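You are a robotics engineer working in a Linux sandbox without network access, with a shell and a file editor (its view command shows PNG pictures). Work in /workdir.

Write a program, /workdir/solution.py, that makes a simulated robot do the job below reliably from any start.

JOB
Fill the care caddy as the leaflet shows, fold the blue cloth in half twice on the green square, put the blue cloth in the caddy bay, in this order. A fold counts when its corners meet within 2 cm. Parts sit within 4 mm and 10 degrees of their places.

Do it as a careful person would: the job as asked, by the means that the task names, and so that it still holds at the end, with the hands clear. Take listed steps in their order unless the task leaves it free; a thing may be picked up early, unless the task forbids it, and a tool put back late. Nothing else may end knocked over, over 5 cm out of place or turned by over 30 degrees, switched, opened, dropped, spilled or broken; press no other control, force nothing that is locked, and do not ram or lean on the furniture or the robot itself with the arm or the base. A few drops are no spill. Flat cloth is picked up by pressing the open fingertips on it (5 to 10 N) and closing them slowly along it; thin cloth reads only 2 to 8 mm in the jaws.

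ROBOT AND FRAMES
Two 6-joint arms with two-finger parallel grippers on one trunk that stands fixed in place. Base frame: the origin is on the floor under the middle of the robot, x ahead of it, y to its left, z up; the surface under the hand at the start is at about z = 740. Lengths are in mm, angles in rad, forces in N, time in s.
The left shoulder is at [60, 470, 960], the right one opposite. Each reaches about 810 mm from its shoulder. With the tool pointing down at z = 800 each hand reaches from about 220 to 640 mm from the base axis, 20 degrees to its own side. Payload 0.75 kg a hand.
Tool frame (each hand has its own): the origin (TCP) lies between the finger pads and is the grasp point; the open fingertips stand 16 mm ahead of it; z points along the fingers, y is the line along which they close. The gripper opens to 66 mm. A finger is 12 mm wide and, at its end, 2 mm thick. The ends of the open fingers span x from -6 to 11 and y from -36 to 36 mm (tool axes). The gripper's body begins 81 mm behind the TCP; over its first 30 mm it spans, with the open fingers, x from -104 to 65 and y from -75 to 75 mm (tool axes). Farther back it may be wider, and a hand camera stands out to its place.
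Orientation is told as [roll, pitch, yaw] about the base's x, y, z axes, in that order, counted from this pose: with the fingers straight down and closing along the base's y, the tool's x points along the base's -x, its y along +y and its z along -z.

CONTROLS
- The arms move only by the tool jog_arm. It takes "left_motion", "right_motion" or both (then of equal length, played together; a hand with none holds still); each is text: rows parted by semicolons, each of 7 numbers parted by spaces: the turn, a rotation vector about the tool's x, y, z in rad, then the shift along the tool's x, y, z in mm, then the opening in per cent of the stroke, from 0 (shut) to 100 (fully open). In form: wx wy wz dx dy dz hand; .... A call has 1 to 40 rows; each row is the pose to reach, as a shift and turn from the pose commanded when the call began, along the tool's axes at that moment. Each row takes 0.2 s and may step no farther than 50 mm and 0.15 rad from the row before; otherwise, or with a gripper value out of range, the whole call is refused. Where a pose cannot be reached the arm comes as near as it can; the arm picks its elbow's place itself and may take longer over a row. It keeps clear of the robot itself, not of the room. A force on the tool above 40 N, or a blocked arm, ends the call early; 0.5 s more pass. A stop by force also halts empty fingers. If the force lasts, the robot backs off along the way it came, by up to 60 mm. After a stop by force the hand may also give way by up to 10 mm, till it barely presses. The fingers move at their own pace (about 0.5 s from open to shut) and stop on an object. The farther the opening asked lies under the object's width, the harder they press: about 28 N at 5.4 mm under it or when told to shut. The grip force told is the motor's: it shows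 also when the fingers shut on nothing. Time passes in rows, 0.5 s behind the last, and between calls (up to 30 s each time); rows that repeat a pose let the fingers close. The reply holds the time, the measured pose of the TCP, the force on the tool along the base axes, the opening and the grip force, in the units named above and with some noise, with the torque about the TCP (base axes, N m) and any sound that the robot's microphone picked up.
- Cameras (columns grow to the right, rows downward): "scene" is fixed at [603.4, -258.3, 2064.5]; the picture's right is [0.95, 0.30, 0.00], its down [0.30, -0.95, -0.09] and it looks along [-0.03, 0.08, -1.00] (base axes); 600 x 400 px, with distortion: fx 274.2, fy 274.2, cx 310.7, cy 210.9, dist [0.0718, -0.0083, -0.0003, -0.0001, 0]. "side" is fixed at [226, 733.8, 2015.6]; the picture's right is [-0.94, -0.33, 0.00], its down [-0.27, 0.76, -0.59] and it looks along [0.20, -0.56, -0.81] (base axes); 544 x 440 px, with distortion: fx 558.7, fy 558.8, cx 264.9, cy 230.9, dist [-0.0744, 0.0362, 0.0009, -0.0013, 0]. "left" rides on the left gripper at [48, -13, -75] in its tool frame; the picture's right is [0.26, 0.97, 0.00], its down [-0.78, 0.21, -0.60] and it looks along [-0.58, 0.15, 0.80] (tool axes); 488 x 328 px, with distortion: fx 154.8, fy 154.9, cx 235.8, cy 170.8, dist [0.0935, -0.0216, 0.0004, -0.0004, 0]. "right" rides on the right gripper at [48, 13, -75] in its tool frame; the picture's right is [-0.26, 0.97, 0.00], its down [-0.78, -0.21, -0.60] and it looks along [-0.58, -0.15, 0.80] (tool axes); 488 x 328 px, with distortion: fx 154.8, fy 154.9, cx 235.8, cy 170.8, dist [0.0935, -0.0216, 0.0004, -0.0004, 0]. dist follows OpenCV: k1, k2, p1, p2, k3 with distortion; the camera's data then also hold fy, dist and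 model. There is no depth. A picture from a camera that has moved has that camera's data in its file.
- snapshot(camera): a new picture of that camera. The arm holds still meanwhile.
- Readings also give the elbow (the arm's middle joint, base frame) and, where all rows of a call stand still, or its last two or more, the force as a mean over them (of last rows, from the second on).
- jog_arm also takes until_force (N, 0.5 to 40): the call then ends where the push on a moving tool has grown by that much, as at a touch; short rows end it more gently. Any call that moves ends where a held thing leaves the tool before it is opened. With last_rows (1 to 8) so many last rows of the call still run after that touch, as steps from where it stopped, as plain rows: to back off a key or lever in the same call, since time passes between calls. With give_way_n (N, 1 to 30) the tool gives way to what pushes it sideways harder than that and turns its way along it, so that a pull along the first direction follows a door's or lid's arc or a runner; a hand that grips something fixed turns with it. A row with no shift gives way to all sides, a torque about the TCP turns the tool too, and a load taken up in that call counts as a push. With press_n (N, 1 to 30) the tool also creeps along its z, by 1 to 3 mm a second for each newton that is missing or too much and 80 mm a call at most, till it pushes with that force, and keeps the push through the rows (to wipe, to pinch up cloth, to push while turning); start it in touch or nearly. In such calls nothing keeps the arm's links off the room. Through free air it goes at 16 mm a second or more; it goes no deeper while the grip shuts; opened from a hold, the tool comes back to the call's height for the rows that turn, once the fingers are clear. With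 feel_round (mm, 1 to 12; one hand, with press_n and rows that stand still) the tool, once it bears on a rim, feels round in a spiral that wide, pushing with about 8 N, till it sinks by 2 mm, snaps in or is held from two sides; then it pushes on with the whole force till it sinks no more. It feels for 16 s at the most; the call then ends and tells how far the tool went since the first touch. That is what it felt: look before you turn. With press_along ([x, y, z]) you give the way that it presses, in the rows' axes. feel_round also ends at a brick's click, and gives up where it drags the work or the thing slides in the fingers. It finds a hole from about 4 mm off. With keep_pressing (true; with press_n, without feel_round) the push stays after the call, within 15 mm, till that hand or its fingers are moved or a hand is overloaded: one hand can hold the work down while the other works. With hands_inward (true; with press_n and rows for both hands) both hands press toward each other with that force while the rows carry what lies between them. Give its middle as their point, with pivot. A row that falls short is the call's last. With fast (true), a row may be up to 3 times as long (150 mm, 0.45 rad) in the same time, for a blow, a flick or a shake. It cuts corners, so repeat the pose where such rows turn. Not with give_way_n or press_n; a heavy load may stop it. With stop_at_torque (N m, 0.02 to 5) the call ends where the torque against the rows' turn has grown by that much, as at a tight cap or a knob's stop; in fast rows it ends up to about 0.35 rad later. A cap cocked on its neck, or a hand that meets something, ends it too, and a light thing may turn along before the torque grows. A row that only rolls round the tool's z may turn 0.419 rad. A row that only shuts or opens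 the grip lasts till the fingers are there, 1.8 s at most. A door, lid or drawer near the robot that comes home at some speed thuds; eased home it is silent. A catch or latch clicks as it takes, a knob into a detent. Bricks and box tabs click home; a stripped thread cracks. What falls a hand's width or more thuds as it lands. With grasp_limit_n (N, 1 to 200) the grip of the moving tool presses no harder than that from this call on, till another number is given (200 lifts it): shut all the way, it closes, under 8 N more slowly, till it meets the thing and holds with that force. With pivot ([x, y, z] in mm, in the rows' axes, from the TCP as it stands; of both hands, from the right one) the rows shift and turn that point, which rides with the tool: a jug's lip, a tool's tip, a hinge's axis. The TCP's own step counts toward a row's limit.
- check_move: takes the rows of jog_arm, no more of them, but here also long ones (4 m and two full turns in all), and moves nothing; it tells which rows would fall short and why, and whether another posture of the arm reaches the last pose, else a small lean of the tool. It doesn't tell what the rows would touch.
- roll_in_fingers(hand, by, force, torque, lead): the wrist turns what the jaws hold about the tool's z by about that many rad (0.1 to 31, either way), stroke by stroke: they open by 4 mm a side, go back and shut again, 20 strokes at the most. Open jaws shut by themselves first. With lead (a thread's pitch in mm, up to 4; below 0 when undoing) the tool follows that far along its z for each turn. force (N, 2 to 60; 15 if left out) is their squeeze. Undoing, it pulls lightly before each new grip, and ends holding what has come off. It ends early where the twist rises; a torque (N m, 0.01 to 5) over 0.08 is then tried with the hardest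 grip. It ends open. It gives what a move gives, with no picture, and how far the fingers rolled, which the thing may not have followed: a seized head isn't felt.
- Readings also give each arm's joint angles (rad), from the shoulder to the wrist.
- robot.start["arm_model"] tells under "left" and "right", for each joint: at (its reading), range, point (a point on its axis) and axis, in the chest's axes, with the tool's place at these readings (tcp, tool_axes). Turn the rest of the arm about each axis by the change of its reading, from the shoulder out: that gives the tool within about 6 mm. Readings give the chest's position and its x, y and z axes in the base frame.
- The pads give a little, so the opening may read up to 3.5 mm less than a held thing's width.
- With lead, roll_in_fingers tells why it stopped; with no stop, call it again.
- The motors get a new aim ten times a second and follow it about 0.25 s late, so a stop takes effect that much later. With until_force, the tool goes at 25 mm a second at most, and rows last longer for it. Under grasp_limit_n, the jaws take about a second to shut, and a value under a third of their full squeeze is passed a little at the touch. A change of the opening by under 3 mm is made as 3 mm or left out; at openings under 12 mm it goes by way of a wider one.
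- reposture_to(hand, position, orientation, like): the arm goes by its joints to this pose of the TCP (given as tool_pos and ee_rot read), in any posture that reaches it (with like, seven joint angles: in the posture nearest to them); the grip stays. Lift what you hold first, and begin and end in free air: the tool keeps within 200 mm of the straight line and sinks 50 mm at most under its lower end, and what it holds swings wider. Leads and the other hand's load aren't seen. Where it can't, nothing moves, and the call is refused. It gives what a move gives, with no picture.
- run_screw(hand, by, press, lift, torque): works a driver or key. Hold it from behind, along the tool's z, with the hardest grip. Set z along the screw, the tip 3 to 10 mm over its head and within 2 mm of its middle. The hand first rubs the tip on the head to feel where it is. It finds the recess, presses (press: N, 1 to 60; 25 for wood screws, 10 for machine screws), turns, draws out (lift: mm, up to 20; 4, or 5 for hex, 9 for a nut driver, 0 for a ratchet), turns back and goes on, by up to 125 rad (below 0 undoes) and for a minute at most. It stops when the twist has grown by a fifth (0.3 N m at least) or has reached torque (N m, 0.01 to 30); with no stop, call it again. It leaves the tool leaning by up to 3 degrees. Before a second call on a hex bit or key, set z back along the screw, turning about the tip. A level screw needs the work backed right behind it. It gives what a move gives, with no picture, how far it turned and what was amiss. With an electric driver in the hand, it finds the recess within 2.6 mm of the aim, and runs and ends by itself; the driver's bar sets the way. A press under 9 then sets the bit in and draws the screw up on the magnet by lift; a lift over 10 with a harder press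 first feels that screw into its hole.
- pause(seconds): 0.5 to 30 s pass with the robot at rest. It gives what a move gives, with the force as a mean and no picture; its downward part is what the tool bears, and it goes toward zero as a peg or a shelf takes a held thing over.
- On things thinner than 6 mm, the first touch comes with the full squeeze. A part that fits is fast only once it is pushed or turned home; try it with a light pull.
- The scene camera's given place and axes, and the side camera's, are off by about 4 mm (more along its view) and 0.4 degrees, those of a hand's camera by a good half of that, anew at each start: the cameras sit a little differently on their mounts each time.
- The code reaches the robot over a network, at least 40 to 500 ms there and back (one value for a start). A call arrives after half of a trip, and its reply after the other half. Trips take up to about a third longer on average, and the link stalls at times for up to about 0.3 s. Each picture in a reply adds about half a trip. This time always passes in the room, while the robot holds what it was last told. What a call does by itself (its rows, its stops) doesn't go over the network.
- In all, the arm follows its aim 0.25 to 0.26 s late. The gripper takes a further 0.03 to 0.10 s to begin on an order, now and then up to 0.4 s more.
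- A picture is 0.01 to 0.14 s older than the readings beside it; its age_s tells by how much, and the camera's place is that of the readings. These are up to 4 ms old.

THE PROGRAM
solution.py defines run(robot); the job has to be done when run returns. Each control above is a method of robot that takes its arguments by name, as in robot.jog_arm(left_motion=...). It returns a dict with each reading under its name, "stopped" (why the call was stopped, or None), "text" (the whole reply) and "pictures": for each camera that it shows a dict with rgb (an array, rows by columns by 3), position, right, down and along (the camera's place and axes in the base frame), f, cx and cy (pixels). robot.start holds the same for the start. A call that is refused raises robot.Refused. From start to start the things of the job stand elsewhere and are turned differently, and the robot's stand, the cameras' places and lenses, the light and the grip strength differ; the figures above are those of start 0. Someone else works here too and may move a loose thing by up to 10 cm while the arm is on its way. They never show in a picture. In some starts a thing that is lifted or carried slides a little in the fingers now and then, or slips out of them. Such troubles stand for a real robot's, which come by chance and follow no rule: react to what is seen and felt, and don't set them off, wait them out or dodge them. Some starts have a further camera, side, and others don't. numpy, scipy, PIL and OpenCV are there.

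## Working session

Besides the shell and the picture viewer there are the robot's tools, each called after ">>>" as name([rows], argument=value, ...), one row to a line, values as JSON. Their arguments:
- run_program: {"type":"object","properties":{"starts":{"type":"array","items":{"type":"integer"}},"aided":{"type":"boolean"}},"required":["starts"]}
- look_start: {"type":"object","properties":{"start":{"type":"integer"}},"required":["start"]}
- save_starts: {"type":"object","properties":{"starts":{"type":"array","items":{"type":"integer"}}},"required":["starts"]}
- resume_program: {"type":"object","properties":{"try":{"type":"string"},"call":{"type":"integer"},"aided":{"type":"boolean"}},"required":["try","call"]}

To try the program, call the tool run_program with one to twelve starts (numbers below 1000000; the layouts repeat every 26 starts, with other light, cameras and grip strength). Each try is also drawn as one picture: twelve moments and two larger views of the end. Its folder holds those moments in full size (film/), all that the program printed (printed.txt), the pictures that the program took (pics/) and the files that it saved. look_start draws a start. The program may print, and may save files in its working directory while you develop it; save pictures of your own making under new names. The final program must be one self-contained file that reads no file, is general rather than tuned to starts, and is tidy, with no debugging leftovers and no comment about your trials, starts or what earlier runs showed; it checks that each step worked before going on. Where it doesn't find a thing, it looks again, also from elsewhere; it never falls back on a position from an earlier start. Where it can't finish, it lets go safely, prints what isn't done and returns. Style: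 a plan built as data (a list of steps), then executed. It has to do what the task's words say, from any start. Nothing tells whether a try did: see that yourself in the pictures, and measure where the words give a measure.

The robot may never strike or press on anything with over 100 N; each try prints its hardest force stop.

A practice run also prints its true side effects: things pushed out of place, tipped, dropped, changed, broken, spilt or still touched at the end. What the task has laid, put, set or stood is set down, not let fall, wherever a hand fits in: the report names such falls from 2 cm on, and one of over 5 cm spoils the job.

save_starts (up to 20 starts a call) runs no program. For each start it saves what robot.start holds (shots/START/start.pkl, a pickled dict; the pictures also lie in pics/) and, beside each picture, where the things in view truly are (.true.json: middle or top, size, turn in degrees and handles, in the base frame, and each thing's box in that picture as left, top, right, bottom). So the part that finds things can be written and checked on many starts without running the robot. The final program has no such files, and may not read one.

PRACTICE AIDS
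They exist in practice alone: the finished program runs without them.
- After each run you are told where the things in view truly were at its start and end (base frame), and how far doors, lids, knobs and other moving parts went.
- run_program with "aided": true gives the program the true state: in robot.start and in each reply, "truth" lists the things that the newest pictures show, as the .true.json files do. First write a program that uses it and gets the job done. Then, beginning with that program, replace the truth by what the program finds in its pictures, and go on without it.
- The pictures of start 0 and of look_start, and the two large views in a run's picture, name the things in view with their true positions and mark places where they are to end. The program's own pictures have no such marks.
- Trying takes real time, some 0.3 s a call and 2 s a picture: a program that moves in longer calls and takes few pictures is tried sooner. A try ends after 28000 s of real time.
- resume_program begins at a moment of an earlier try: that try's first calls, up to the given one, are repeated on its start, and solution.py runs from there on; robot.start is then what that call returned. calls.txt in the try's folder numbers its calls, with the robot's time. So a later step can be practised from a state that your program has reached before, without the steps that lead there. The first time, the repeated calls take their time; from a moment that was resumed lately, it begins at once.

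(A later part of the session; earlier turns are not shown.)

```bash
cd /workdir && cat src/75_cloth_moves.py src/80_folding.py src/90_plan.py
```

```text
# ---------------------------------------------------------------- taking hold of the cloth
# A stance is x, y, z of the fingertips, the bearing of the line on which they close, and by how much
# the tool's back leans towards that bearing (degrees).

TIP = np.array([2.0, 0.0, FINGERTIP])
PINCH_FORCE, SLIDE_FORCE = 7, 5


def stance_pose(stance, flipped):
    x, y, z, closing, lean = stance
    axes = turn(level(closing + 90) * np.radians(lean)) @ tool_pose((0, 0, 0), closing + 90, 0, 180 * flipped)[:3, :3]
    return pose([x, y, z] - axes @ TIP, axes)


def way_through(stances, flipped):
    """The tool's poses, from 0 to 1, on straight lines from stance to stance."""
    stances = np.array(stances)
    marks = np.cumsum([0] + [max(norm(step[:3]), 1.5 * norm(step[3:]), 1) for step in np.diff(stances, axis=0)])
    return lambda share: stance_pose([np.interp(share * marks[-1], marks, column) for column in stances.T], flipped)


def better_flip(arm, stances):
    """Which way round the hand goes through these stances with more room in its joints."""
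    def room(flipped):
        tools = list(map(way_through(stances, flipped), np.linspace(0, 1, 41)))
        joints = np.array([arm.joints_for(tool) for tool in tools])
        return min(*map(arm.slack, tools), 30) - np.abs(joints[:, 5]).max() - 1000 * (np.abs(np.diff(joints, axis=0)).max() > 1.2)
    return max((False, True), key=room)


def downward(tool):
    return list(-tool[2, :3].round(4))


def hover(bench, arm, tool, opening, height=50.0):
    """Bring the hand over a pose, high enough on its way to clear the cloth."""
    bench.use(arm)
    arm.opening = opening
    travel(arm, shifted(tool, height * UP), bench.blocks() + [Block(bench.square, (SQUARE_HALF, SQUARE_HALF, 36))])


def bear_down(arm, tool, force, **options):
    """From just above, set the open fingertips on the cloth and press."""
    arm.line(tool, 90)
    arm.settle(tool, TIP, (2.5, 0.45), 3)
    arm.set_opening(arm.opening, 8, press_n=force, **options)


def release(arm):
    arm.set_opening(30)
    arm.line(shifted(arm.tool, -60 * arm.tool[:3, 2]), 80)


@dataclass
class Stroke:
    """How a corner is pinched and carried; its stances are told in the frame of the place that it goes to."""
    closing: float                # the direction from the outer finger to the inner one
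    fingers: tuple                # how far inside the corner they are set down
    tilt: float                   # lowers the outer finger, so that it meets the table
    stances: list
    looks: tuple = ()             # the stances at which that place is sighted anew
    speed: float = 110.0

    def placed(self, corner, frame):
        """Its stances in the base frame, beginning with the one in which the corner is pinched."""
        inward = frame[:3, :3] @ level(self.closing)
        stances = [np.r_[on_table(corner + self.fingers[1] * inward, 3), bearing(inward), -self.tilt]]
        for *point, closing, lean in self.stances:
            closing = wound_near(bearing(frame[:3, :3] @ level(closing)), stances[-1][3])
            stances.append(np.r_[apply(frame, point), closing, lean])
        return stances

    def pinch_pose(self, corner, closing, flipped):
        middle = on_table(corner + np.mean(self.fingers) * level(closing), 8 + self.tilt)
        return stance_pose(np.r_[middle, closing, -self.tilt], flipped)


def carry_corner(bench, stroke, corner, frame, track=None, sight=None):
    """Pinch a corner and carry it through a stroke. False if the pinch caught nothing.

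    The inner finger pins the cloth while the outer one sweeps the corner up against it. sight(picture) tells the
    corner's place from close by, and track(picture) the frame of the place it goes to, which slides a little.
    """
    arm, stances = bench.right, stroke.placed(corner, frame)
    flipped, closing, opening = better_flip(arm, stances), stances[0][3], stroke.fingers[1] - stroke.fingers[0]
    hover(bench, arm, stroke.pinch_pose(corner, closing, flipped), opening)
    if sight:
        corner = sight(arm.look())
    bear_down(arm, stroke.pinch_pose(corner, closing, flipped), PINCH_FORCE)
    shares, pressed = np.arange(1, 11) / 10, arm.command
    arm.jog([arm.backward(shifted(pressed, level(closing) * 0.575 * opening * min(share + 0.1, 1))) for share in shares],
            opening * (1 - shares), press_n=PINCH_FORCE)
    caught = arm.width > 0.8
    print("   pinch width", arm.width)
    leg, stops = [np.r_[apply(arm.tool, TIP), stances[0][3:]]], [0, *stroke.looks, len(stroke.stances)]
    for first, last in zip(stops, stops[1:]) if caught else ():
        if first:
            stances = stroke.placed(corner, track(arm.look()))
        leg = [leg[-1], *stances[min(first + 1, last):last + 1]]
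        way = way_through(leg, flipped)
        if first < last and not arm.free_move(lambda share: arm.joints_for(way(share)), stroke.speed):
            break
        if last == len(stroke.stances):
            arm.settle(way(1), TIP, (2, 3), 2)
    release(arm)
    return caught


def slide_poses(arm, start, end, twist, height, blocks):
    """The most upright poses in which two level fingertips press at start and, turned by twist, at end."""
    for lean, swing in itertools.product(range(0, 55, 3), (0, -20, 20, -40, 40, -65, 65, -90, 90)):
        heading = arm.heading_to((start + end) / 2) + swing
        tools = [tool_pose(on_table(point, height), heading + share * twist, lean) @ pose(-TIP)
                 for point, share in ((start, -0.5), (end, 0.5))]
        if all(arm.slack(shifted(tool, -10 * UP)) > 3 and clearance(apply(tool, hand_points(60)), blocks) > 8 for tool in tools):
            return lean, tools
    return None


def slide(bench, arm, first, last):
    """Press the open fingertips on the cloth at one pose and push it along to another."""
    hover(bench, arm, first, 60)
    bear_down(arm, first, SLIDE_FORCE, press_along=downward(first))
    arm.line(at_height(last, arm.tool[2, 3]), 60, press_n=SLIDE_FORCE, press_along=downward(last))
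    arm.lift(arm.tool[2, 3] + 50, 100)


def slide_upright(bench, start, end, closing, twist):
    stances = [np.r_[on_table(start, 9), closing, 0], np.r_[on_table(end, 9), closing + twist, 0]]
    flipped = better_flip(bench.right, stances)
    slide(bench, bench.right, *(stance_pose(stance, flipped) for stance in stances))


# ---------------------------------------------------------------- folding the cloth and stowing it

# The left far corner is drawn across the cloth, which turns the right one over too; then it is lifted
# again to let the flap fall smooth, and laid on the left near corner.
FIRST_FOLD = Stroke(135, (-10, 34), 2, [(137, 171, 50, 155, 0), (-22, 168, 84, 165, 0), (0, 102, 120, 190, 0),
                                        (6, 20, 24, 220, 0), (122, 119, 169, 210, 0), (35, 34, 80, 220, 0),
                                        (0, 35, 55, 220, 0), (0, 22, 22, 222, 10), (20, 21, 14, 225, 25)],
                    (5, 6, 9), 151)
SECOND_FOLD = Stroke(135, (-16, 44), 4, [(210, 60, 90, 145, 0), (130, 110, 100, 165, 0), (50, 100, 80, 195, 0),
                                         (35, 50, 60, 215, 0), (22, 22, 22, 225, 15)], (4, 5))
AIMS = np.array([(5, 5), (2, 1)])  # where the upper corners should lie on the lower ones; the second fold draws them out a little
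CLOSE_ENOUGH = 11.0               # how far off they are left as they are
MEETING = 20.0                    # the gap up to which a fold counts


def overview(bench, arm, target, height=TRAVEL + 75):
    return bench.view(arm, on_table(target), 5, height=height, sight=(0.2, 0, -1), gazes=(8,))


def peek(bench, frame):
    """A close picture of a corner, taken from outside along its diagonal."""
    inward = unit(frame[:3, 0] + frame[:3, 1])
    hover(bench, bench.right, tool_pose(on_table(frame[:3, 3] - 70 * inward, 28 + FINGERTIP), bearing(inward), 0, 10), STROKE, 0)
    return bench.right.look()


def folding_place(bench):
    """The place on the green square where the right arm reaches all corners of the open cloth."""
    x, y = bench.square[:2, 3]
    return on_table([max(x - 142, 450), min(y + 130, bench.right.shoulder[1])])


def see_open_cloth(bench):
    """Find the open cloth, looking first where it was last; tells how well its least clear corner shows."""
    x, y = bench.square[:2, 3]
    grid = table_grid((x - 420, x + 340), (y - 340, y + 680), 4.0, TABLE)
    spots = [(x - 50, y + 350), folding_place(bench), (x, y - 120), (x + 90, y + 100)]
    for spot in [bench.cloth.middle, *spots] if bench.cloth else spots:
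        cloth, share = open_cloth(overview(bench, bench.right, spot, TRAVEL + 150), grid)
        if cloth and norm(cloth.middle - on_table(spot)) > 70:
            cloth, share = open_cloth(overview(bench, bench.right, cloth.middle, TRAVEL + 150), grid)
        if cloth:
            bench.cloth = cloth
            NOTE(bench, "open %.2f" % share)
            return share
    raise Trouble("the open cloth is not to be seen")


def spread_on_square(bench):
    """Slide the open cloth to its place on the green square."""
    goal = folding_place(bench)
    for _ in range(6):
        see_open_cloth(bench)
        middle, yaw = bench.cloth.middle, bearing(np.sum(bench.cloth.upper - bench.cloth.lower, 0))
        way = goal - middle
        if abs(way[0]) < 12 and abs(way[1]) < 25 and abs(yaw) < 6:
            return
        lead = yaw + 90 * round((bearing(way if norm(way) > 12 else level(-90)) - yaw) / 90)
        slide_upright(bench, middle + 100 * level(lead), goal + 100 * level(lead - yaw), lead + 90, -yaw)
        bench.cloth = Cloth(bench.cloth.lower + way, bench.cloth.upper + way)
    raise Trouble("the cloth does not slide to its place on the green square")


def carry_on(bench, stroke, side, sight=None):
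    """Carry an upper corner onto its lower one; the lower layer slides along a little, mostly to the side."""
    cloth = bench.cloth

    def track(picture):
        frame = cloth.frame(side)
        tip = outermost(picture, frame)
        if tip is not None:
            cloth.lower[1 - side] += 0.7 * frame[:3, 1] * ((tip - frame[:3, 3]) @ frame[:3, 1])
            cloth.lower[side] = tip
            cloth.doubts = np.roll([2.5, 7.0], side)
        NOTE(bench, "track %d" % (tip is not None), side, frame)
        return cloth.frame(side)

    cloth.doubts = (9.0, 9.0)
    return carry_corner(bench, stroke, cloth.upper[side], cloth.frame(side), track, sight)


def see_strip(bench, handled=None):
    """Find the four corners of the cloth that is folded once; tells whether its crease is straight."""
    cloth, choices = bench.cloth, {}
    middle = apply(cloth.frame(RIGHT), [CLOTH / 4, CLOTH / 2, 0])
    depths, centre = crease_of(cloth_points(overview(bench, bench.right, middle), middle, 220, 8), cloth.frame(RIGHT))
    for side in (LEFT, RIGHT):
        picture = peek(bench, cloth.frame(side))
        choices[side] = corner_choices(picture, cloth.frame(side), 12 if side == handled else 30)
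    bench.cloth = folded_strip(cloth, (choices[LEFT], choices[RIGHT]), depths, centre)
    bench.cloth.tip = outermost(picture, bench.cloth.frame(RIGHT))
    NOTE(bench, "strip", depths)
    return depths.min() > 105 and depths.max() < 170


def misfit(cloth, side):
    """How far an upper corner is from where it should lie, towards the crease and towards the other side."""
    return cloth.gap(side) - AIMS[side]


def correction(cloth, side):
    """The stroke that takes an upper corner beyond its place, as it springs back, and then onto it."""
    miss, end = misfit(cloth, side), AIMS[side] + 19
    beyond = end - np.clip(miss * np.where(miss < 0, 1.1, 0.7), -36, 12)
    height = 55 if miss[0] > 14 else 22
    stances = [(*(end + 0.7 * miss + 4), height, 45, 0), (*beyond, 0.5 * height + 7, 45, -12), (*end, 14, 45, -25)]
    return Stroke(45, (-10, 34), 2 if min(cloth.gap(side)) < -15 else 0.7, stances, (2, 3))


def even_up(bench):
    """Move the upper corners until they lie on the lower ones; tells whether they then meet."""
    for _ in range(6):
        misses = [norm(misfit(bench.cloth, side)) for side in (LEFT, RIGHT)]
        side = int(np.argmax(misses))
        if misses[side] < CLOSE_ENOUGH:
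            break
        print("  R fix", "AB"[side], np.round(correction(bench.cloth, side).stances[1][:3]))
        carry_on(bench, correction(bench.cloth, side), side)
        bench.cloth.skew += 3.5 if side == LEFT else -4.5
        see_strip(bench, side)
        keep_on_square(bench)
    return max(norm(bench.cloth.gap(LEFT)), norm(bench.cloth.gap(RIGHT))) < MEETING


def keep_on_square(bench):
    """Slide the strip back if it has come too near to the square's near or left edge."""
    cloth = bench.cloth
    corners = np.vstack([cloth.lower, cloth.upper]) - bench.square[:3, 3]
    over = np.array([-SQUARE_HALF - corners[:, 0].min(), corners[:, 1].max() - SQUARE_HALF, 0])
    if over[:2].max() > -5:
        start, shift = apply(cloth.frame(RIGHT), [80, CLOTH / 2, 0]), np.maximum(over + 25, 0) * [1, -1, 0]
        slide_upright(bench, start, start + shift, bearing(cloth.frame(RIGHT)[:3, 1]), 0)
        cloth.lower, cloth.doubts = cloth.lower + shift, (8.0, 8.0)
        print("  R slid", shift)
        see_strip(bench)


def fold_once(bench):
    """Fold the far half of the cloth onto the near half."""
    def far_corner(picture):
        guess = pose(bench.cloth.upper[LEFT], bench.cloth.frame(LEFT)[:3, :3] * [-1, 1, 1])
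        seen, share = fit_corner(guess, [picture], 70, 4)
        print("   far corner %.2f" % share, (seen - guess)[:3, 3])
        if share < 0.3:
            raise Trouble("the cloth's corner is not where it was")
        return seen[:3, 3]

    for _ in range(3):
        spread_on_square(bench)
        if carry_on(bench, FIRST_FOLD, LEFT, far_corner):
            break
    else:
        raise Trouble("the fingers do not catch the cloth's corner")
    straight = see_strip(bench)
    CHECKPOINT(bench, "one")
    if not even_up(bench):
        print("the corners of the first fold do not meet")


def see_stack(bench, arm, around, diagonal, height=8.0):
    stack = Stack.of(cloth_points(overview(bench, arm, around), around, 220, height), diagonal)
    print("   stack", stack.frame[:2, 3], "%.0f" % bearing(stack.frame[:3, 0]), stack.sides, "%.2f" % stack.fullness)
    NOTE(bench, "stack")
    return stack


def fold_again(bench):
    """Fold the left half of the strip onto the right half."""
    def track(picture):
        tip = None if cloth.tip is None else outermost(picture, pose(cloth.tip, place[:3, :3]))
        if tip is not None:
            place[:2, 3] += (tip - cloth.tip)[:2]
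            cloth.tip = tip
        NOTE(bench, "place %d" % (tip is not None), place)
        return place

    for _ in range(3):
        cloth = bench.cloth
        ends = (cloth.lower + cloth.upper) / 2
        along = flat(ends[LEFT] - ends[RIGHT])
        place = pose(on_table(ends[RIGHT]), np.c_[along, np.cross(along, UP), UP])
        if carry_corner(bench, SECOND_FOLD, ends[LEFT], place, track):
            break
        see_strip(bench)
    bench.stack = see_stack(bench, bench.right, apply(place, [70, 70, 0]), bearing(along) - 45)
    if not bench.stack.tidy:
        raise Trouble("the second fold did not come out square")


def bay_frame(bench):
    """The middle of the bay, at the table's height; its x is the diagonal along which the cloth comes in."""
    return flat_pose(*apply(bench.caddy, BAY_CENTRE)[:2], np.radians(bearing(bench.caddy[:3, 0]) + 45))


def drag_stroke(bench):
    """The stroke that draws the stack by its folded corner over the bay's wall, as far in as the arm reaches."""
    arm, stack, bay = bench.right, bench.stack, bay_frame(bench)
    back = bearing(bay[:3, 0]) + 180

    def lean_for(point):
        leans = range(12, 41, 2)
        return next((lean for lean in leans if arm.slack(stance_pose([*apply(bay, point), back, lean], False)) > 3), None)

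    end = next(reach for reach in range(55, -200, -5) if lean_for((reach, 0, 20)))
    start, closing = apply(inverse(bay), stack.folded_corner), bearing(-stack.frame[:3, 0]) - back + 180
    points = [(-250, -46, 45), (-190, -21, 53), (min(end - 45, -40), 0, 53), (end - 20, 0, 41), (end, 0, 20)]
    leans = np.maximum.accumulate([lean_for(point) or 40 for point in points])
    lifted = (*(start + 20 * level(closing) + 45 * UP), closing, 0)
    return Stroke(closing, (-15, 47), 6, [lifted] + [(*point, 180, lean) for point, lean in zip(points, leans)], speed=90)


def stow(bench):
    """Draw the folded cloth into the bay and slide it to the middle."""
    bay = bay_frame(bench)
    diagonal = bearing(bay[:3, 0])
    for _ in range(3):
        if carry_corner(bench, drag_stroke(bench), bench.stack.folded_corner, bay):
            break
        bench.stack = see_stack(bench, bench.right, bench.stack.frame[:3, 3], bearing(bench.stack.frame[:3, 0]))
    CHECKPOINT(bench, "dragged")
    arm = bench.right
    for _ in range(5):
        stack = see_stack(bench, arm, bay[:3, 3], diagonal, 14)
        way, twist = (bay - stack.frame)[:3, 3], diagonal - bearing(stack.frame[:3, 0])
        if np.abs(way @ bench.caddy[:3, :2]).max() < 10 and abs(twist) < 9:
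            return
        lead = min(10 + norm(way) / 2, 40)
        ways = {arm: slide_poses(arm, apply(stack.frame, [lead, 0, 0]), apply(bay, [lead, 0, 0]), twist, 30, bench.blocks())
                for arm in bench.arms}
        if not any(ways.values()):
            break
        arm = min(filter(ways.get, ways), key=lambda option: ways[option][0] + 15 * (option is not arm))
        print("   shove", arm.name, ways[arm][0], way, twist)
        slide(bench, arm, *ways[arm][1])
    raise Trouble("the cloth does not lie in the middle of the bay")


def NOTE(*args):
    pass


def CHECKPOINT(*args):
    pass


# ---------------------------------------------------------------- the plan

def uncover(bench):
    """Slide the cloth off what it may hide, once nothing stands on it or in its way."""
    for _ in range(8):
        see_open_cloth(bench)
        cloth = bench.cloth
        room = [Block(flat_pose(*(cloth.middle + share * (folding_place(bench) - cloth.middle))[:2],
                                (1 - share) * np.radians(bearing(cloth.frame(LEFT)[:3, 0]))), (CLOTH / 2, CLOTH / 2, 200))
                for share in np.linspace(0, 1, 5)]
        hindrances = [part for part in bench.loose() if part.pose is not None and clearance(part.middle(), room) < part.radius + 12]
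        if not hindrances:
            return spread_on_square(bench)
        move = next(filter(None, (move_aside(bench, part, room) for part in hindrances)), None)
        if move is None:
            break
        try:
            make_move(bench, move)
        except Trouble as trouble:
            print(f"looking again, since {trouble}")
            bench.survey(move.part)
    raise Trouble("the cloth cannot be cleared")


def bring_home(bench, name):
    """Bring one part to its place in the caddy."""
    part = bench.parts[name]
    for _ in range(9):
        try:
            if part.pose is None:
                bench.survey(part)
                REPORT(bench)
            if part.pose is None and bench.cloth is None:
                uncover(bench)
                continue
            if part.pose is None:
                raise Trouble(f"the {name} is not to be seen")
            move = next_move(bench, part)
            print("  move", move.part.name, move.arm.name, "cost %.0f" % move.cost, move.goal[:3, 3], "tilt %.0f" % np.degrees(np.arccos(min(1, -move.place[2, 2]))))
            make_move(bench, move)
            if part.home:
                return
        except Trouble as trouble:
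            print(f"looking again, since {trouble}")
            part.pose = None
    raise Trouble(f"the {name} could not be brought to its place")


PLAN = [
    ("find the caddy and the green square", Bench.calibrate, ()),
    ("put the grease tub in its pocket", bring_home, ("tub",)),
    ("press the lid on the tub", bring_home, ("lid",)),
    ("put the oil bottle in its pocket", bring_home, ("bottle",)),
    ("press the cap on the bottle", bring_home, ("cap",)),
    ("put the red brush in the red ring", bring_home, ("red",)),
    ("put the yellow brush in the yellow ring", bring_home, ("yellow",)),
    ("put the purple brush in the purple ring", bring_home, ("purple",)),
    ("fold the cloth in half on the green square", fold_once, ()),
    ("fold the cloth in half again", fold_again, ()),
    ("put the cloth in the bay", stow, ()),
]


def withdraw(bench):
    """Open the hands and take them clear."""
    for arm in bench.arms:
        if arm.opening < 30:
            arm.set_opening(STROKE, 2)
        if arm is bench.busy:
            park(arm)


def run(robot):
    bench = Bench(robot)
    for index, (words, step, arguments) in enumerate(PLAN):
        try:
            step(bench, *arguments)
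        except (Trouble, robot.Refused) as trouble:
            print(f"Stopped, since {trouble}. Not done:", "; ".join(words for words, _, _ in PLAN[index:]))
            break
        print("done:", words)
        CHECKPOINT(bench, words)
    withdraw(bench)
```

>>> run_program(starts=[1,5,7,8,18,24,27,31,33,34,44,50], aided=true)

```text
start 1: the program ran to its end; ended at 247 s after 92 calls; force stops 0; side effects: none; picture: runs/100_start1/film.png
truly, at the start (base frame, mm): grease tub middle [318.0, 280.0, 764.0], turned 23.0 degrees; oil bottle middle [314.0, 113.0, 785.0], turned -151.0 degrees; red nozzle brush middle [277.0, -146.0, 793.0], turned -61.0 degrees; yellow nozzle brush middle [325.0, -76.0, 793.0], turned -124.0 degrees; purple nozzle brush middle [327.0, 33.0, 793.0], turned -76.0 degrees; grease tub lid middle [275.0, 195.0, 746.0], turned 81.0 degrees; oil bottle cap middle [294.0, -17.0, 749.0], turned 88.0 degrees; blue cloth middle [452.0, -188.0, 741.0], its own corners [[265.0, -106.0, 741.0], [363.0, -365.0, 741.0], [630.0, -271.0, 741.0], [529.0, -8.0, 743.0]], 100% lying open; green square top [527.0, -515.0, 740.0], turned 90.0 degrees; caddy bay top [462.0, 100.0, 744.0], turned 90.0 degrees; care caddy middle [462.0, 155.0, 750.0], turned -90.0 degrees
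truly, at the end (base frame, mm): grease tub middle [318.0, 280.0, 764.0], turned 23.0 degrees; oil bottle middle [314.0, 113.0, 785.0], turned -151.0 degrees; red nozzle brush middle [277.0, -146.0, 793.0], turned -61.0 degrees; yellow nozzle brush middle [325.0, -76.0, 793.0], turned -124.0 degrees; purple nozzle brush middle [327.0, 33.0, 793.0], turned -76.0 degrees; grease tub lid middle [275.0, 195.0, 746.0], turned 81.0 degrees; oil bottle cap middle [294.0, -17.0, 749.0], turned 88.0 degrees; blue cloth middle [373.0, -536.0, 746.0], its own corners [[312.0, -598.0, 747.0], [315.0, -600.0, 741.0], [315.0, -598.0, 742.0], [307.0, -599.0, 756.0]], 29% lying open; green square top [527.0, -515.0, 740.0], turned 90.0 degrees; caddy bay top [462.0, 100.0, 744.0], turned 90.0 degrees; seal tin middle [422.0, 717.0, 750.0], turned -78.0 degrees; folded orange t-shirt middle [448.0, -979.0, 749.0], turned -91.0 degrees; folded orange t-shirt middle [431.0, -984.0, 769.0], turned -89.0 degrees; fuse carton middle [512.0, 713.0, 750.0], turned -96.0 degrees; care caddy middle [462.0, 155.0, 750.0], turned -90.0 degrees; white spares box right front ear middle [430.0, 820.0, 741.0], turned to -0.0 degrees (shut 90.0, open 0.0)
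truly, parts that move: white spares box right front ear turns from 90 (shut) to 0 (open) degrees: -0 at the start, -0 to -0 on the way, -0 at the end

start 5: the program ran to its end; ended at 260 s after 104 calls; force stops 0; side effects: none; picture: runs/100_start5/film.png
truly, at the start (base frame, mm): grease tub middle [310.0, 216.0, 764.0], turned 100.0 degrees; oil bottle middle [394.0, -87.0, 785.0], turned 147.0 degrees; red nozzle brush middle [308.0, -87.0, 793.0], turned -75.0 degrees; yellow nozzle brush middle [391.0, -194.0, 793.0], turned -64.0 degrees; purple nozzle brush middle [361.0, 33.0, 793.0], turned -57.0 degrees; grease tub lid middle [294.0, 75.0, 746.0], turned 90.0 degrees; oil bottle cap middle [338.0, -228.0, 749.0], turned 133.0 degrees; blue cloth middle [576.0, -182.0, 741.0], its own corners [[425.0, -46.0, 751.0], [438.0, -324.0, 741.0], [720.0, -314.0, 741.0], [704.0, -33.0, 743.0]], 100% lying open; green square top [577.0, -565.0, 740.0], turned 90.0 degrees; caddy bay top [512.0, 50.0, 744.0], turned 90.0 degrees; care caddy middle [512.0, 105.0, 750.0], turned -90.0 degrees
truly, at the end (base frame, mm): grease tub middle [310.0, 216.0, 764.0], turned 100.0 degrees; oil bottle middle [394.0, -87.0, 785.0], turned 147.0 degrees; red nozzle brush middle [308.0, -87.0, 793.0], turned -75.0 degrees; yellow nozzle brush middle [391.0, -194.0, 793.0], turned -64.0 degrees; purple nozzle brush middle [361.0, 33.0, 793.0], turned -57.0 degrees; grease tub lid middle [294.0, 75.0, 746.0], turned 90.0 degrees; oil bottle cap middle [338.0, -228.0, 749.0], turned 133.0 degrees; blue cloth middle [361.0, -440.0, 742.0], its own corners [[260.0, -326.0, 741.0], [327.0, -591.0, 741.0], [333.0, -586.0, 743.0], [272.0, -325.0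, 743.0]], 54% lying open; green square top [577.0, -565.0, 740.0], turned 90.0 degrees; caddy bay top [512.0, 50.0, 744.0], turned 90.0 degrees; seal tin middle [472.0, 667.0, 750.0], turned -78.0 degrees; fuse carton middle [562.0, 663.0, 750.0], turned -96.0 degrees; white spares box right front ear middle [480.0, 770.0, 741.0], turned to -0.0 degrees (shut 90.0, open 0.0); care caddy middle [512.0, 105.0, 750.0], turned -90.0 degrees; filter cartridge middle [652.0, 668.0, 750.0], turned -90.0 degrees
truly, parts that move: white spares box right front ear turns from 90 (shut) to 0 (open) degrees: -0 at the start, -0 to -0 on the way, -0 at the end
Traceback (most recent call last):
  File "/workdir/dev/wrap.py", line 35, in g
  File "/workdir/dev/full.py", line 44, in run
  File "solution.py", line 10, in main
  File "/workdir/lib.py", line 1979, in fold_once
  File "/workdir/lib.py", line 1943, in even_up
  File "/workdir/lib.py", line 1911, in see_strip
  File "/workdir/lib.py", line 1846, in peek
  File "/workdir/lib.py", line 1729, in hover
  File "/workdir/lib.py", line 1330, in travel
lib.Trouble: the right arm was stopped: out of reach

start 7: the program ran to its end; ended at 248 s after 103 calls; force stops 0; side effects: none; picture: runs/100_start7/film.png
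truly, at the start (base frame, mm): grease tub middle [356.0, 228.0, 764.0], turned 39.0 degrees; oil bottle middle [407.0, 60.0, 785.0], turned 23.0 degrees; red nozzle brush middle [392.0, -102.0, 793.0], turned -92.0 degrees; yellow nozzle brush middle [427.0, -226.0, 793.0], turned -94.0 degrees; purple nozzle brush middle [388.0, -36.0, 793.0], turned -79.0 degrees; grease tub lid middle [385.0, 130.0, 746.0], turned -162.0 degrees; oil bottle cap middle [409.0, -152.0, 749.0], turned 113.0 degrees; blue cloth middle [618.0, -195.0, 741.0], its own corners [[468.0, -53.0, 741.0], [476.0, -334.0, 741.0], [759.0, -332.0, 741.0], [752.0, -51.0, 743.0]], 100% lying open; green square top [627.0, -565.0, 740.0], turned 90.0 degrees; caddy bay top [562.0, 50.0, 744.0], turned 90.0 degrees; care caddy middle [562.0, 105.0, 750.0], turned -90.0 degrees
truly, at the end (base frame, mm): grease tub middle [356.0, 228.0, 764.0], turned 39.0 degrees; oil bottle middle [407.0, 60.0, 785.0], turned 23.0 degrees; red nozzle brush middle [392.0, -102.0, 793.0], turned -92.0 degrees; yellow nozzle brush middle [427.0, -226.0, 793.0], turned -94.0 degrees; purple nozzle brush middle [388.0, -36.0, 793.0], turned -79.0 degrees; grease tub lid middle [385.0, 130.0, 746.0], turned -162.0 degrees; oil bottle cap middle [409.0, -152.0, 749.0], turned 113.0 degrees; blue cloth middle [411.0, -534.0, 745.0], its own corners [[347.0, -591.0, 748.0], [352.0, -607.0, 741.0], [351.0, -602.0, 742.0], [358.0, -597.0, 754.0]], 29% lying open; green square top [627.0, -565.0, 740.0], turned 90.0 degrees; caddy bay top [562.0, 50.0, 744.0], turned 90.0 degrees; seal tin middle [522.0, 667.0, 750.0], turned -78.0 degrees; fuse carton middle [612.0, 663.0, 750.0], turned -96.0 degrees; folded orange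 t-shirt middle [548.0, -1029.0, 749.0], turned -91.0 degrees; folded orange t-shirt middle [531.0, -1034.0, 769.0], turned -89.0 degrees
truly, parts that move: white spares box right front ear turns from 90 (shut) to 0 (open) degrees: -0 at the start, -0 to -0 on the way, -0 at the end

start 8: the program ran to its end; ended at 651 s after 295 calls; force stops 0; side effects: none; picture: runs/100_start8/film.png
truly, at the start (base frame, mm): grease tub middle [379.0, 282.0, 764.0], turned 115.0 degrees; oil bottle middle [372.0, -158.0, 785.0], turned 141.0 degrees; red nozzle brush middle [346.0, 0.0, 793.0], turned -84.0 degrees; yellow nozzle brush middle [412.0, -78.0, 793.0], turned -108.0 degrees; purple nozzle brush middle [459.0, -55.0, 793.0], turned -61.0 degrees; grease tub lid middle [375.0, 120.0, 746.0], turned 73.0 degrees; oil bottle cap middle [383.0, 200.0, 749.0], turned 123.0 degrees; blue cloth middle [621.0, -150.0, 741.0], its own corners [[481.0, 2.0, 741.0], [470.0, -280.0, 741.0], [753.0, -295.0, 741.0], [764.0, -15.0, 743.0]], 100% lying open; green square top [627.0, -515.0, 740.0], turned 90.0 degrees; caddy bay top [562.0, 100.0, 744.0], turned 90.0 degrees; care caddy middle [562.0, 155.0, 750.0], turned -90.0 degrees
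truly, at the end (base frame, mm): grease tub middle [379.0, 282.0, 764.0], turned 115.0 degrees; oil bottle middle [372.0, -158.0, 785.0], turned 141.0 degrees; red nozzle brush middle [346.0, 0.0, 793.0], turned -84.0 degrees; yellow nozzle brush middle [412.0, -78.0, 793.0], turned -108.0 degrees; purple nozzle brush middle [459.0, -55.0, 793.0], turned -61.0 degrees; grease tub lid middle [375.0, 120.0, 746.0], turned 73.0 degrees; oil bottle cap middle [383.0, 200.0, 749.0], turned 123.0 degrees; blue cloth middle [465.0, -395.0, 743.0], its own corners [[346.0, -296.0, 741.0], [463.0, -539.0, 741.0], [460.0, -536.0, 746.0], [393.0, -299.0, 742.0]], 52% lying open; green square top [627.0, -515.0, 740.0], turned 90.0 degrees; caddy bay top [562.0, 100.0, 744.0], turned 90.0 degrees; seal tin middle [522.0, 718.0, 750.0], turned -78.0 degrees; folded orange t-shirt middle [548.0, -979.0, 749.0], turned -91.0 degrees; folded orange t-shirt middle [531.0, -984.0, 769.0], turned -89.0 degrees; care caddy middle [562.0, 155.0, 750.0], turned -90.0 degrees; fuse carton middle [612.0, 713.0, 750.0], turned -96.0 degrees
the corners of the first fold do not meet

start 18: the program ran to its end; ended at 343 s after 137 calls; force stops 0; side effects: none; picture: runs/100_start18/film.png
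truly, at the start (base frame, mm): grease tub middle [316.0, 222.0, 764.0], turned -99.0 degrees; oil bottle middle [379.0, -41.0, 785.0], turned 152.0 degrees; red nozzle brush middle [286.0, -123.0, 793.0], turned -121.0 degrees; yellow nozzle brush middle [343.0, -230.0, 793.0], turned -63.0 degrees; purple nozzle brush middle [282.0, -62.0, 793.0], turned -103.0 degrees; grease tub lid middle [363.0, 36.0, 746.0], turned 99.0 degrees; oil bottle cap middle [374.0, 186.0, 749.0], turned 131.0 degrees; blue cloth middle [495.0, -223.0, 741.0], its own corners [[364.0, -64.0, 741.0], [336.0, -344.0, 741.0], [618.0, -376.0, 741.0], [645.0, -97.0, 743.0]], 100% lying open; green square top [577.0, -565.0, 740.0], turned 90.0 degrees; caddy bay top [512.0, 50.0, 744.0], turned 90.0 degrees; care caddy middle [512.0, 105.0, 750.0], turned -90.0 degrees
truly, at the end (base frame, mm): grease tub middle [316.0, 222.0, 764.0], turned -99.0 degrees; oil bottle middle [379.0, -41.0, 785.0], turned 152.0 degrees; red nozzle brush middle [286.0, -123.0, 793.0], turned -121.0 degrees; yellow nozzle brush middle [343.0, -230.0, 793.0], turned -63.0 degrees; purple nozzle brush middle [282.0, -62.0, 793.0], turned -103.0 degrees; grease tub lid middle [363.0, 36.0, 746.0], turned 99.0 degrees; oil bottle cap middle [374.0, 186.0, 749.0], turned 131.0 degrees; blue cloth middle [379.0, -521.0, 751.0], its own corners [[325.0, -574.0, 752.0], [315.0, -580.0, 741.0], [317.0, -575.0, 743.0], [319.0, -577.0, 756.0]], 24% lying open; green square top [577.0, -565.0, 740.0], turned 90.0 degrees; caddy bay top [512.0, 50.0, 744.0], turned 90.0 degrees; seal tin middle [472.0, 667.0, 750.0], turned -78.0 degrees; fuse carton middle [562.0, 663.0, 750.0], turned -96.0 degrees; white spares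 box right front ear middle [480.0, 770.0, 741.0], turned to -0.0 degrees (shut 90.0, open 0.0); filter cartridge middle [652.0, 668.0, 750.0], turned -90.0 degrees; care caddy middle [512.0, 105.0, 750.0], turned -90.0 degrees
truly, parts that move: white spares box right front ear turns from 90 (shut) to 0 (open) degrees: -0 at the start, -0 to -0 on the way, -0 at the end

start 24: the program ran to its end; ended at 283 s after 116 calls; force stops 0; side effects: none; picture: runs/100_start24/film.png
truly, at the start (base frame, mm): grease tub middle [373.0, 199.0, 764.0], turned 75.0 degrees; oil bottle middle [365.0, 24.0, 785.0], turned -178.0 degrees; red nozzle brush middle [331.0, -69.0, 793.0], turned -57.0 degrees; yellow nozzle brush middle [345.0, -159.0, 793.0], turned -97.0 degrees; purple nozzle brush middle [284.0, -88.0, 793.0], turned -58.0 degrees; grease tub lid middle [318.0, 100.0, 746.0], turned 104.0 degrees; oil bottle cap middle [329.0, -208.0, 749.0], turned 140.0 degrees; blue cloth middle [506.0, -219.0, 741.0], its own corners [[357.0, -76.0, 741.0], [363.0, -357.0, 741.0], [646.0, -356.0, 741.0], [641.0, -76.0, 743.0]], 100% lying open; green square top [577.0, -565.0, 740.0], turned 90.0 degrees; caddy bay top [512.0, 50.0, 744.0], turned 90.0 degrees; care caddy middle [512.0, 105.0, 750.0], turned -90.0 degrees; caddy leaflet middle [747.0, 32.0, 873.0], turned -91.0 degrees
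truly, at the end (base frame, mm): grease tub middle [373.0, 199.0, 764.0], turned 75.0 degrees; oil bottle middle [365.0, 24.0, 785.0], turned -178.0 degrees; red nozzle brush middle [331.0, -69.0, 793.0], turned -57.0 degrees; yellow nozzle brush middle [345.0, -159.0, 793.0], turned -97.0 degrees; purple nozzle brush middle [284.0, -88.0, 793.0], turned -58.0 degrees; grease tub lid middle [318.0, 100.0, 746.0], turned 104.0 degrees; oil bottle cap middle [329.0, -211.0, 749.0], turned -82.0 degrees; blue cloth middle [371.0, -496.0, 748.0], its own corners [[317.0, -561.0, 749.0], [309.0, -562.0, 741.0], [319.0, -561.0, 743.0], [314.0, -564.0, 755.0]], 27% lying open; green square top [577.0, -565.0, 740.0], turned 90.0 degrees; caddy bay top [512.0, 50.0, 744.0], turned 90.0 degrees; seal tin middle [472.0, 667.0, 750.0], turned -78.0 degrees; fuse carton middle [562.0, 663.0, 750.0], turned -96.0 degrees; care caddy middle [512.0, 105.0, 750.0], turned -90.0 degrees
truly, parts that move: white spares box right front ear turns from 90 (shut) to 0 (open) degrees: -0 at the start, -0 to -0 on the way, -0 at the end

start 27: the program ran to its end; ended at 343 s after 136 calls; force stops 0; side effects: none; picture: runs/100_start27/film.png
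truly, at the start (base frame, mm): grease tub middle [318.0, 280.0, 764.0], turned 23.0 degrees; oil bottle middle [314.0, 113.0, 785.0], turned -151.0 degrees; red nozzle brush middle [277.0, -146.0, 793.0], turned -61.0 degrees; yellow nozzle brush middle [325.0, -76.0, 793.0], turned -124.0 degrees; purple nozzle brush middle [327.0, 33.0, 793.0], turned -76.0 degrees; grease tub lid middle [275.0, 195.0, 746.0], turned 81.0 degrees; oil bottle cap middle [294.0, -17.0, 749.0], turned 88.0 degrees; blue cloth middle [452.0, -188.0, 741.0], its own corners [[265.0, -106.0, 741.0], [363.0, -365.0, 741.0], [630.0, -271.0, 741.0], [529.0, -8.0, 743.0]], 100% lying open; green square top [527.0, -515.0, 740.0], turned 90.0 degrees; caddy bay top [462.0, 100.0, 744.0], turned 90.0 degrees; care caddy middle [462.0, 155.0, 750.0], turned -90.0 degrees
truly, at the end (base frame, mm): grease tub middle [318.0, 280.0, 764.0], turned 23.0 degrees; oil bottle middle [314.0, 113.0, 785.0], turned -151.0 degrees; red nozzle brush middle [277.0, -146.0, 793.0], turned -61.0 degrees; yellow nozzle brush middle [325.0, -76.0, 793.0], turned -124.0 degrees; purple nozzle brush middle [327.0, 33.0, 793.0], turned -76.0 degrees; grease tub lid middle [275.0, 195.0, 746.0], turned 81.0 degrees; oil bottle cap middle [294.0, -17.0, 749.0], turned 88.0 degrees; blue cloth middle [347.0, -427.0, 743.0], its own corners [[262.0, -305.0, 741.0], [306.0, -572.0, 741.0], [301.0, -569.0, 742.0], [269.0, -306.0, 743.0]], 52% lying open; green square top [527.0, -515.0, 740.0], turned 90.0 degrees; caddy bay top [462.0, 100.0, 744.0], turned 90.0 degrees; fuse carton middle [512.0, 713.0, 750.0], turned -96.0 degrees; care caddy middle [462.0, 155.0, 750.0], turned -90.0 degrees; filter cartridge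 middle [602.0, 718.0, 750.0], turned -90.0 degrees
truly, parts that move: white spares box right front ear turns from 90 (shut) to 0 (open) degrees: -0 at the start, -0 to -0 on the way, -0 at the end
Traceback (most recent call last):
  File "/workdir/dev/wrap.py", line 35, in g
  File "/workdir/dev/full.py", line 44, in run
  File "solution.py", line 10, in main
  File "/workdir/lib.py", line 1979, in fold_once
  File "/workdir/lib.py", line 1943, in even_up
  File "/workdir/lib.py", line 1911, in see_strip
  File "/workdir/lib.py", line 1846, in peek
  File "/workdir/lib.py", line 1729, in hover
  File "/workdir/lib.py", line 1330, in travel
lib.Trouble: the right arm was stopped: out of reach

start 31: the program ran to its end; ended at 262 s after 103 calls; force stops 0; side effects: none; picture: runs/100_start31/film.png
truly, at the start (base frame, mm): grease tub middle [310.0, 216.0, 764.0], turned 100.0 degrees; oil bottle middle [394.0, -87.0, 785.0], turned 147.0 degrees; red nozzle brush middle [308.0, -87.0, 793.0], turned -75.0 degrees; yellow nozzle brush middle [391.0, -194.0, 793.0], turned -64.0 degrees; purple nozzle brush middle [361.0, 33.0, 793.0], turned -57.0 degrees; grease tub lid middle [294.0, 75.0, 746.0], turned 90.0 degrees; oil bottle cap middle [338.0, -228.0, 749.0], turned 133.0 degrees; blue cloth middle [576.0, -182.0, 741.0], its own corners [[425.0, -46.0, 751.0], [438.0, -324.0, 741.0], [720.0, -314.0, 741.0], [704.0, -33.0, 743.0]], 100% lying open; green square top [577.0, -565.0, 740.0], turned 90.0 degrees; caddy bay top [512.0, 50.0, 744.0], turned 90.0 degrees; care caddy middle [512.0, 105.0, 750.0], turned -90.0 degrees
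truly, at the end (base frame, mm): grease tub middle [310.0, 216.0, 764.0], turned 100.0 degrees; oil bottle middle [394.0, -87.0, 785.0], turned 147.0 degrees; red nozzle brush middle [308.0, -87.0, 793.0], turned -75.0 degrees; yellow nozzle brush middle [391.0, -194.0, 793.0], turned -64.0 degrees; purple nozzle brush middle [361.0, 33.0, 793.0], turned -57.0 degrees; grease tub lid middle [294.0, 75.0, 746.0], turned 90.0 degrees; oil bottle cap middle [338.0, -228.0, 749.0], turned 133.0 degrees; blue cloth middle [379.0, -539.0, 746.0], its own corners [[314.0, -597.0, 746.0], [316.0, -590.0, 741.0], [310.0, -595.0, 743.0], [309.0, -591.0, 755.0]], 29% lying open; green square top [577.0, -565.0, 740.0], turned 90.0 degrees; caddy bay top [512.0, 50.0, 744.0], turned 90.0 degrees; seal tin middle [472.0, 667.0, 750.0], turned -78.0 degrees; fuse carton middle [562.0, 663.0, 750.0], turned -96.0 degrees; care caddy middle [512.0, 105.0, 750.0], turned -90.0 degrees; folded orange t-shirt middle [498.0, -1029.0, 749.0], turned -91.0 degrees; folded orange t-shirt middle [481.0, -1034.0, 769.0], turned -89.0 degrees
truly, parts that move: white spares box right front ear turns from 90 (shut) to 0 (open) degrees: -0 at the start, -0 to -0 on the way, -0 at the end

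start 33: the program ran to its end; ended at 282 s after 100 calls; force stops 0; side effects: none; picture: runs/100_start33/film.png
truly, at the start (base frame, mm): grease tub middle [356.0, 228.0, 764.0], turned 39.0 degrees; oil bottle middle [407.0, 61.0, 785.0], turned 23.0 degrees; red nozzle brush middle [393.0, -102.0, 793.0], turned -92.0 degrees; yellow nozzle brush middle [428.0, -225.0, 793.0], turned -94.0 degrees; purple nozzle brush middle [388.0, -36.0, 793.0], turned -79.0 degrees; grease tub lid middle [385.0, 130.0, 746.0], turned -162.0 degrees; oil bottle cap middle [409.0, -152.0, 749.0], turned 113.0 degrees; blue cloth middle [618.0, -195.0, 741.0], its own corners [[468.0, -53.0, 741.0], [476.0, -334.0, 741.0], [759.0, -331.0, 741.0], [752.0, -50.0, 743.0]], 100% lying open; green square top [627.0, -565.0, 740.0], turned 90.0 degrees; caddy bay top [562.0, 50.0, 744.0], turned 90.0 degrees; care caddy middle [562.0, 105.0, 750.0], turned -90.0 degrees
truly, at the end (base frame, mm): grease tub middle [356.0, 228.0, 764.0], turned 39.0 degrees; oil bottle middle [407.0, 61.0, 785.0], turned 23.0 degrees; red nozzle brush middle [393.0, -102.0, 793.0], turned -92.0 degrees; yellow nozzle brush middle [428.0, -225.0, 793.0], turned -94.0 degrees; purple nozzle brush middle [388.0, -36.0, 793.0], turned -79.0 degrees; grease tub lid middle [385.0, 130.0, 746.0], turned -162.0 degrees; oil bottle cap middle [409.0, -152.0, 749.0], turned 113.0 degrees; blue cloth middle [410.0, -525.0, 748.0], its own corners [[339.0, -573.0, 748.0], [344.0, -578.0, 741.0], [343.0, -574.0, 742.0], [336.0, -575.0, 755.0]], 27% lying open; green square top [627.0, -565.0, 740.0], turned 90.0 degrees; caddy bay top [562.0, 50.0, 744.0], turned 90.0 degrees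; seal tin middle [522.0, 668.0, 750.0], turned -78.0 degrees; fuse carton middle [612.0, 663.0, 750.0], turned -96.0 degrees; white spares box right front ear middle [529.0, 771.0, 741.0], turned to -0.0 degrees (shut 90.0, open 0.0)
truly, parts that move: white spares box right front ear turns from 90 (shut) to 0 (open) degrees: -0 at the start, -0 to -0 on the way, -0 at the end

start 34: the program ran to its end; ended at 598 s after 260 calls; force stops 0; side effects: none; picture: runs/100_start34/film.png
truly, at the start (base frame, mm): grease tub middle [379.0, 282.0, 764.0], turned 115.0 degrees; oil bottle middle [372.0, -158.0, 785.0], turned 141.0 degrees; red nozzle brush middle [346.0, 0.0, 793.0], turned -84.0 degrees; yellow nozzle brush middle [412.0, -78.0, 793.0], turned -108.0 degrees; purple nozzle brush middle [459.0, -55.0, 793.0], turned -61.0 degrees; grease tub lid middle [375.0, 120.0, 746.0], turned 73.0 degrees; oil bottle cap middle [383.0, 200.0, 749.0], turned 123.0 degrees; blue cloth middle [621.0, -150.0, 741.0], its own corners [[481.0, 1.0, 741.0], [470.0, -280.0, 741.0], [753.0, -296.0, 741.0], [764.0, -15.0, 743.0]], 100% lying open; green square top [627.0, -515.0, 740.0], turned 90.0 degrees; caddy bay top [562.0, 100.0, 744.0], turned 90.0 degrees; care caddy middle [562.0, 155.0, 750.0], turned -90.0 degrees
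truly, at the end (base frame, mm): grease tub middle [379.0, 282.0, 764.0], turned 115.0 degrees; oil bottle middle [372.0, -158.0, 785.0], turned 141.0 degrees; red nozzle brush middle [346.0, 0.0, 793.0], turned -84.0 degrees; yellow nozzle brush middle [412.0, -78.0, 793.0], turned -108.0 degrees; purple nozzle brush middle [459.0, -55.0, 793.0], turned -61.0 degrees; grease tub lid middle [375.0, 120.0, 746.0], turned 73.0 degrees; oil bottle cap middle [383.0, 200.0, 749.0], turned 123.0 degrees; blue cloth middle [423.0, -443.0, 749.0], its own corners [[389.0, -510.0, 752.0], [345.0, -499.0, 749.0], [346.0, -472.0, 743.0], [389.0, -512.0, 754.0]], 29% lying open; green square top [627.0, -515.0, 740.0], turned 90.0 degrees; caddy bay top [562.0, 100.0, 744.0], turned 90.0 degrees; seal tin middle [522.0, 717.0, 750.0], turned -78.0 degrees; care caddy middle [562.0, 155.0, 750.0], turned -90.0 degrees; fuse carton middle [612.0, 713.0, 750.0], turned -96.0 degrees
truly, parts that move: white spares box right front ear turns from 90 (shut) to 0 (open) degrees: -0 at the start, -0 to -0 on the way, -0 at the end
the corners of the first fold do not meet

start 44: the program ran to its end; ended at 447 s after 177 calls; force stops 0; side effects: none; picture: runs/100_start44/film.png
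truly, at the start (base frame, mm): grease tub middle [316.0, 222.0, 764.0], turned -99.0 degrees; oil bottle middle [379.0, -41.0, 785.0], turned 152.0 degrees; red nozzle brush middle [286.0, -123.0, 793.0], turned -121.0 degrees; yellow nozzle brush middle [343.0, -230.0, 793.0], turned -63.0 degrees; purple nozzle brush middle [282.0, -62.0, 793.0], turned -103.0 degrees; grease tub lid middle [363.0, 36.0, 746.0], turned 99.0 degrees; oil bottle cap middle [374.0, 186.0, 749.0], turned 131.0 degrees; blue cloth middle [495.0, -223.0, 741.0], its own corners [[364.0, -64.0, 741.0], [336.0, -344.0, 741.0], [618.0, -376.0, 741.0], [645.0, -97.0, 743.0]], 100% lying open; green square top [577.0, -565.0, 740.0], turned 90.0 degrees; caddy bay top [512.0, 50.0, 744.0], turned 90.0 degrees; care caddy middle [512.0, 105.0, 750.0], turned -90.0 degrees
truly, at the end (base frame, mm): grease tub middle [316.0, 222.0, 764.0], turned -99.0 degrees; oil bottle middle [379.0, -41.0, 785.0], turned 152.0 degrees; red nozzle brush middle [286.0, -123.0, 793.0], turned -121.0 degrees; yellow nozzle brush middle [366.0, -271.0, 750.0], turned -153.0 degrees; purple nozzle brush middle [282.0, -62.0, 793.0], turned -103.0 degrees; grease tub lid middle [363.0, 36.0, 746.0], turned 99.0 degrees; oil bottle cap middle [374.0, 186.0, 749.0], turned 131.0 degrees; blue cloth middle [360.0, -508.0, 748.0], its own corners [[295.0, -556.0, 747.0], [302.0, -556.0, 741.0], [294.0, -553.0, 741.0], [295.0, -545.0, 746.0]], 31% lying open; green square top [577.0, -565.0, 740.0], turned 90.0 degrees; caddy bay top [512.0, 50.0, 744.0], turned 90.0 degrees; seal tin middle [472.0, 667.0, 750.0], turned -78.0 degrees; fuse carton middle [562.0, 663.0, 750.0], turned -96.0 degrees; filter cartridge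 middle [652.0, 668.0, 750.0], turned -90.0 degrees; care caddy middle [512.0, 105.0, 750.0], turned -90.0 degrees
truly, parts that move: white spares box right front ear turns from 90 (shut) to 0 (open) degrees: -0 at the start, -0 to -0 on the way, -0 at the end

start 50: the program ran to its end; ended at 254 s after 92 calls; force stops 0; side effects: none; picture: runs/100_start50/film.png
truly, at the start (base frame, mm): grease tub middle [373.0, 199.0, 764.0], turned 75.0 degrees; oil bottle middle [365.0, 24.0, 785.0], turned -178.0 degrees; red nozzle brush middle [331.0, -69.0, 793.0], turned -57.0 degrees; yellow nozzle brush middle [345.0, -159.0, 793.0], turned -97.0 degrees; purple nozzle brush middle [284.0, -88.0, 793.0], turned -58.0 degrees; grease tub lid middle [318.0, 100.0, 746.0], turned 104.0 degrees; oil bottle cap middle [329.0, -208.0, 749.0], turned 140.0 degrees; blue cloth middle [506.0, -219.0, 741.0], its own corners [[357.0, -76.0, 741.0], [363.0, -357.0, 741.0], [646.0, -356.0, 741.0], [641.0, -76.0, 743.0]], 100% lying open; green square top [577.0, -565.0, 740.0], turned 90.0 degrees; caddy bay top [512.0, 50.0, 744.0], turned 90.0 degrees; care caddy middle [512.0, 105.0, 750.0], turned -90.0 degrees
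truly, at the end (base frame, mm): grease tub middle [373.0, 199.0, 764.0], turned 75.0 degrees; oil bottle middle [365.0, 24.0, 785.0], turned -178.0 degrees; red nozzle brush middle [331.0, -69.0, 793.0], turned -57.0 degrees; yellow nozzle brush middle [345.0, -159.0, 793.0], turned -97.0 degrees; purple nozzle brush middle [284.0, -88.0, 793.0], turned -58.0 degrees; grease tub lid middle [318.0, 100.0, 746.0], turned 104.0 degrees; oil bottle cap middle [316.0, -230.0, 749.0], turned -128.0 degrees; blue cloth middle [366.0, -462.0, 744.0], its own corners [[275.0, -326.0, 741.0], [316.0, -594.0, 741.0], [327.0, -599.0, 755.0], [293.0, -338.0, 743.0]], 51% lying open; green square top [577.0, -565.0, 740.0], turned 90.0 degrees; caddy bay top [512.0, 50.0, 744.0], turned 90.0 degrees; seal tin middle [472.0, 668.0, 750.0], turned -78.0 degrees; care caddy middle [512.0, 105.0, 750.0], turned -90.0 degrees
truly, parts that move: white spares box right front ear turns from 90 (shut) to 0 (open) degrees: -0 at the start, -0 to -0 on the way, -0 at the end
Traceback (most recent call last):
  File "/workdir/dev/wrap.py", line 35, in g
  File "/workdir/dev/full.py", line 44, in run
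  File "solution.py", line 10, in main
  File "/workdir/lib.py", line 1979, in fold_once
  File "/workdir/lib.py", line 1943, in even_up
  File "/workdir/lib.py", line 1911, in see_strip
  File "/workdir/lib.py", line 1846, in peek
  File "/workdir/lib.py", line 1729, in hover
  File "/workdir/lib.py", line 1330, in travel
lib.Trouble: the right arm was stopped: out of reach
```

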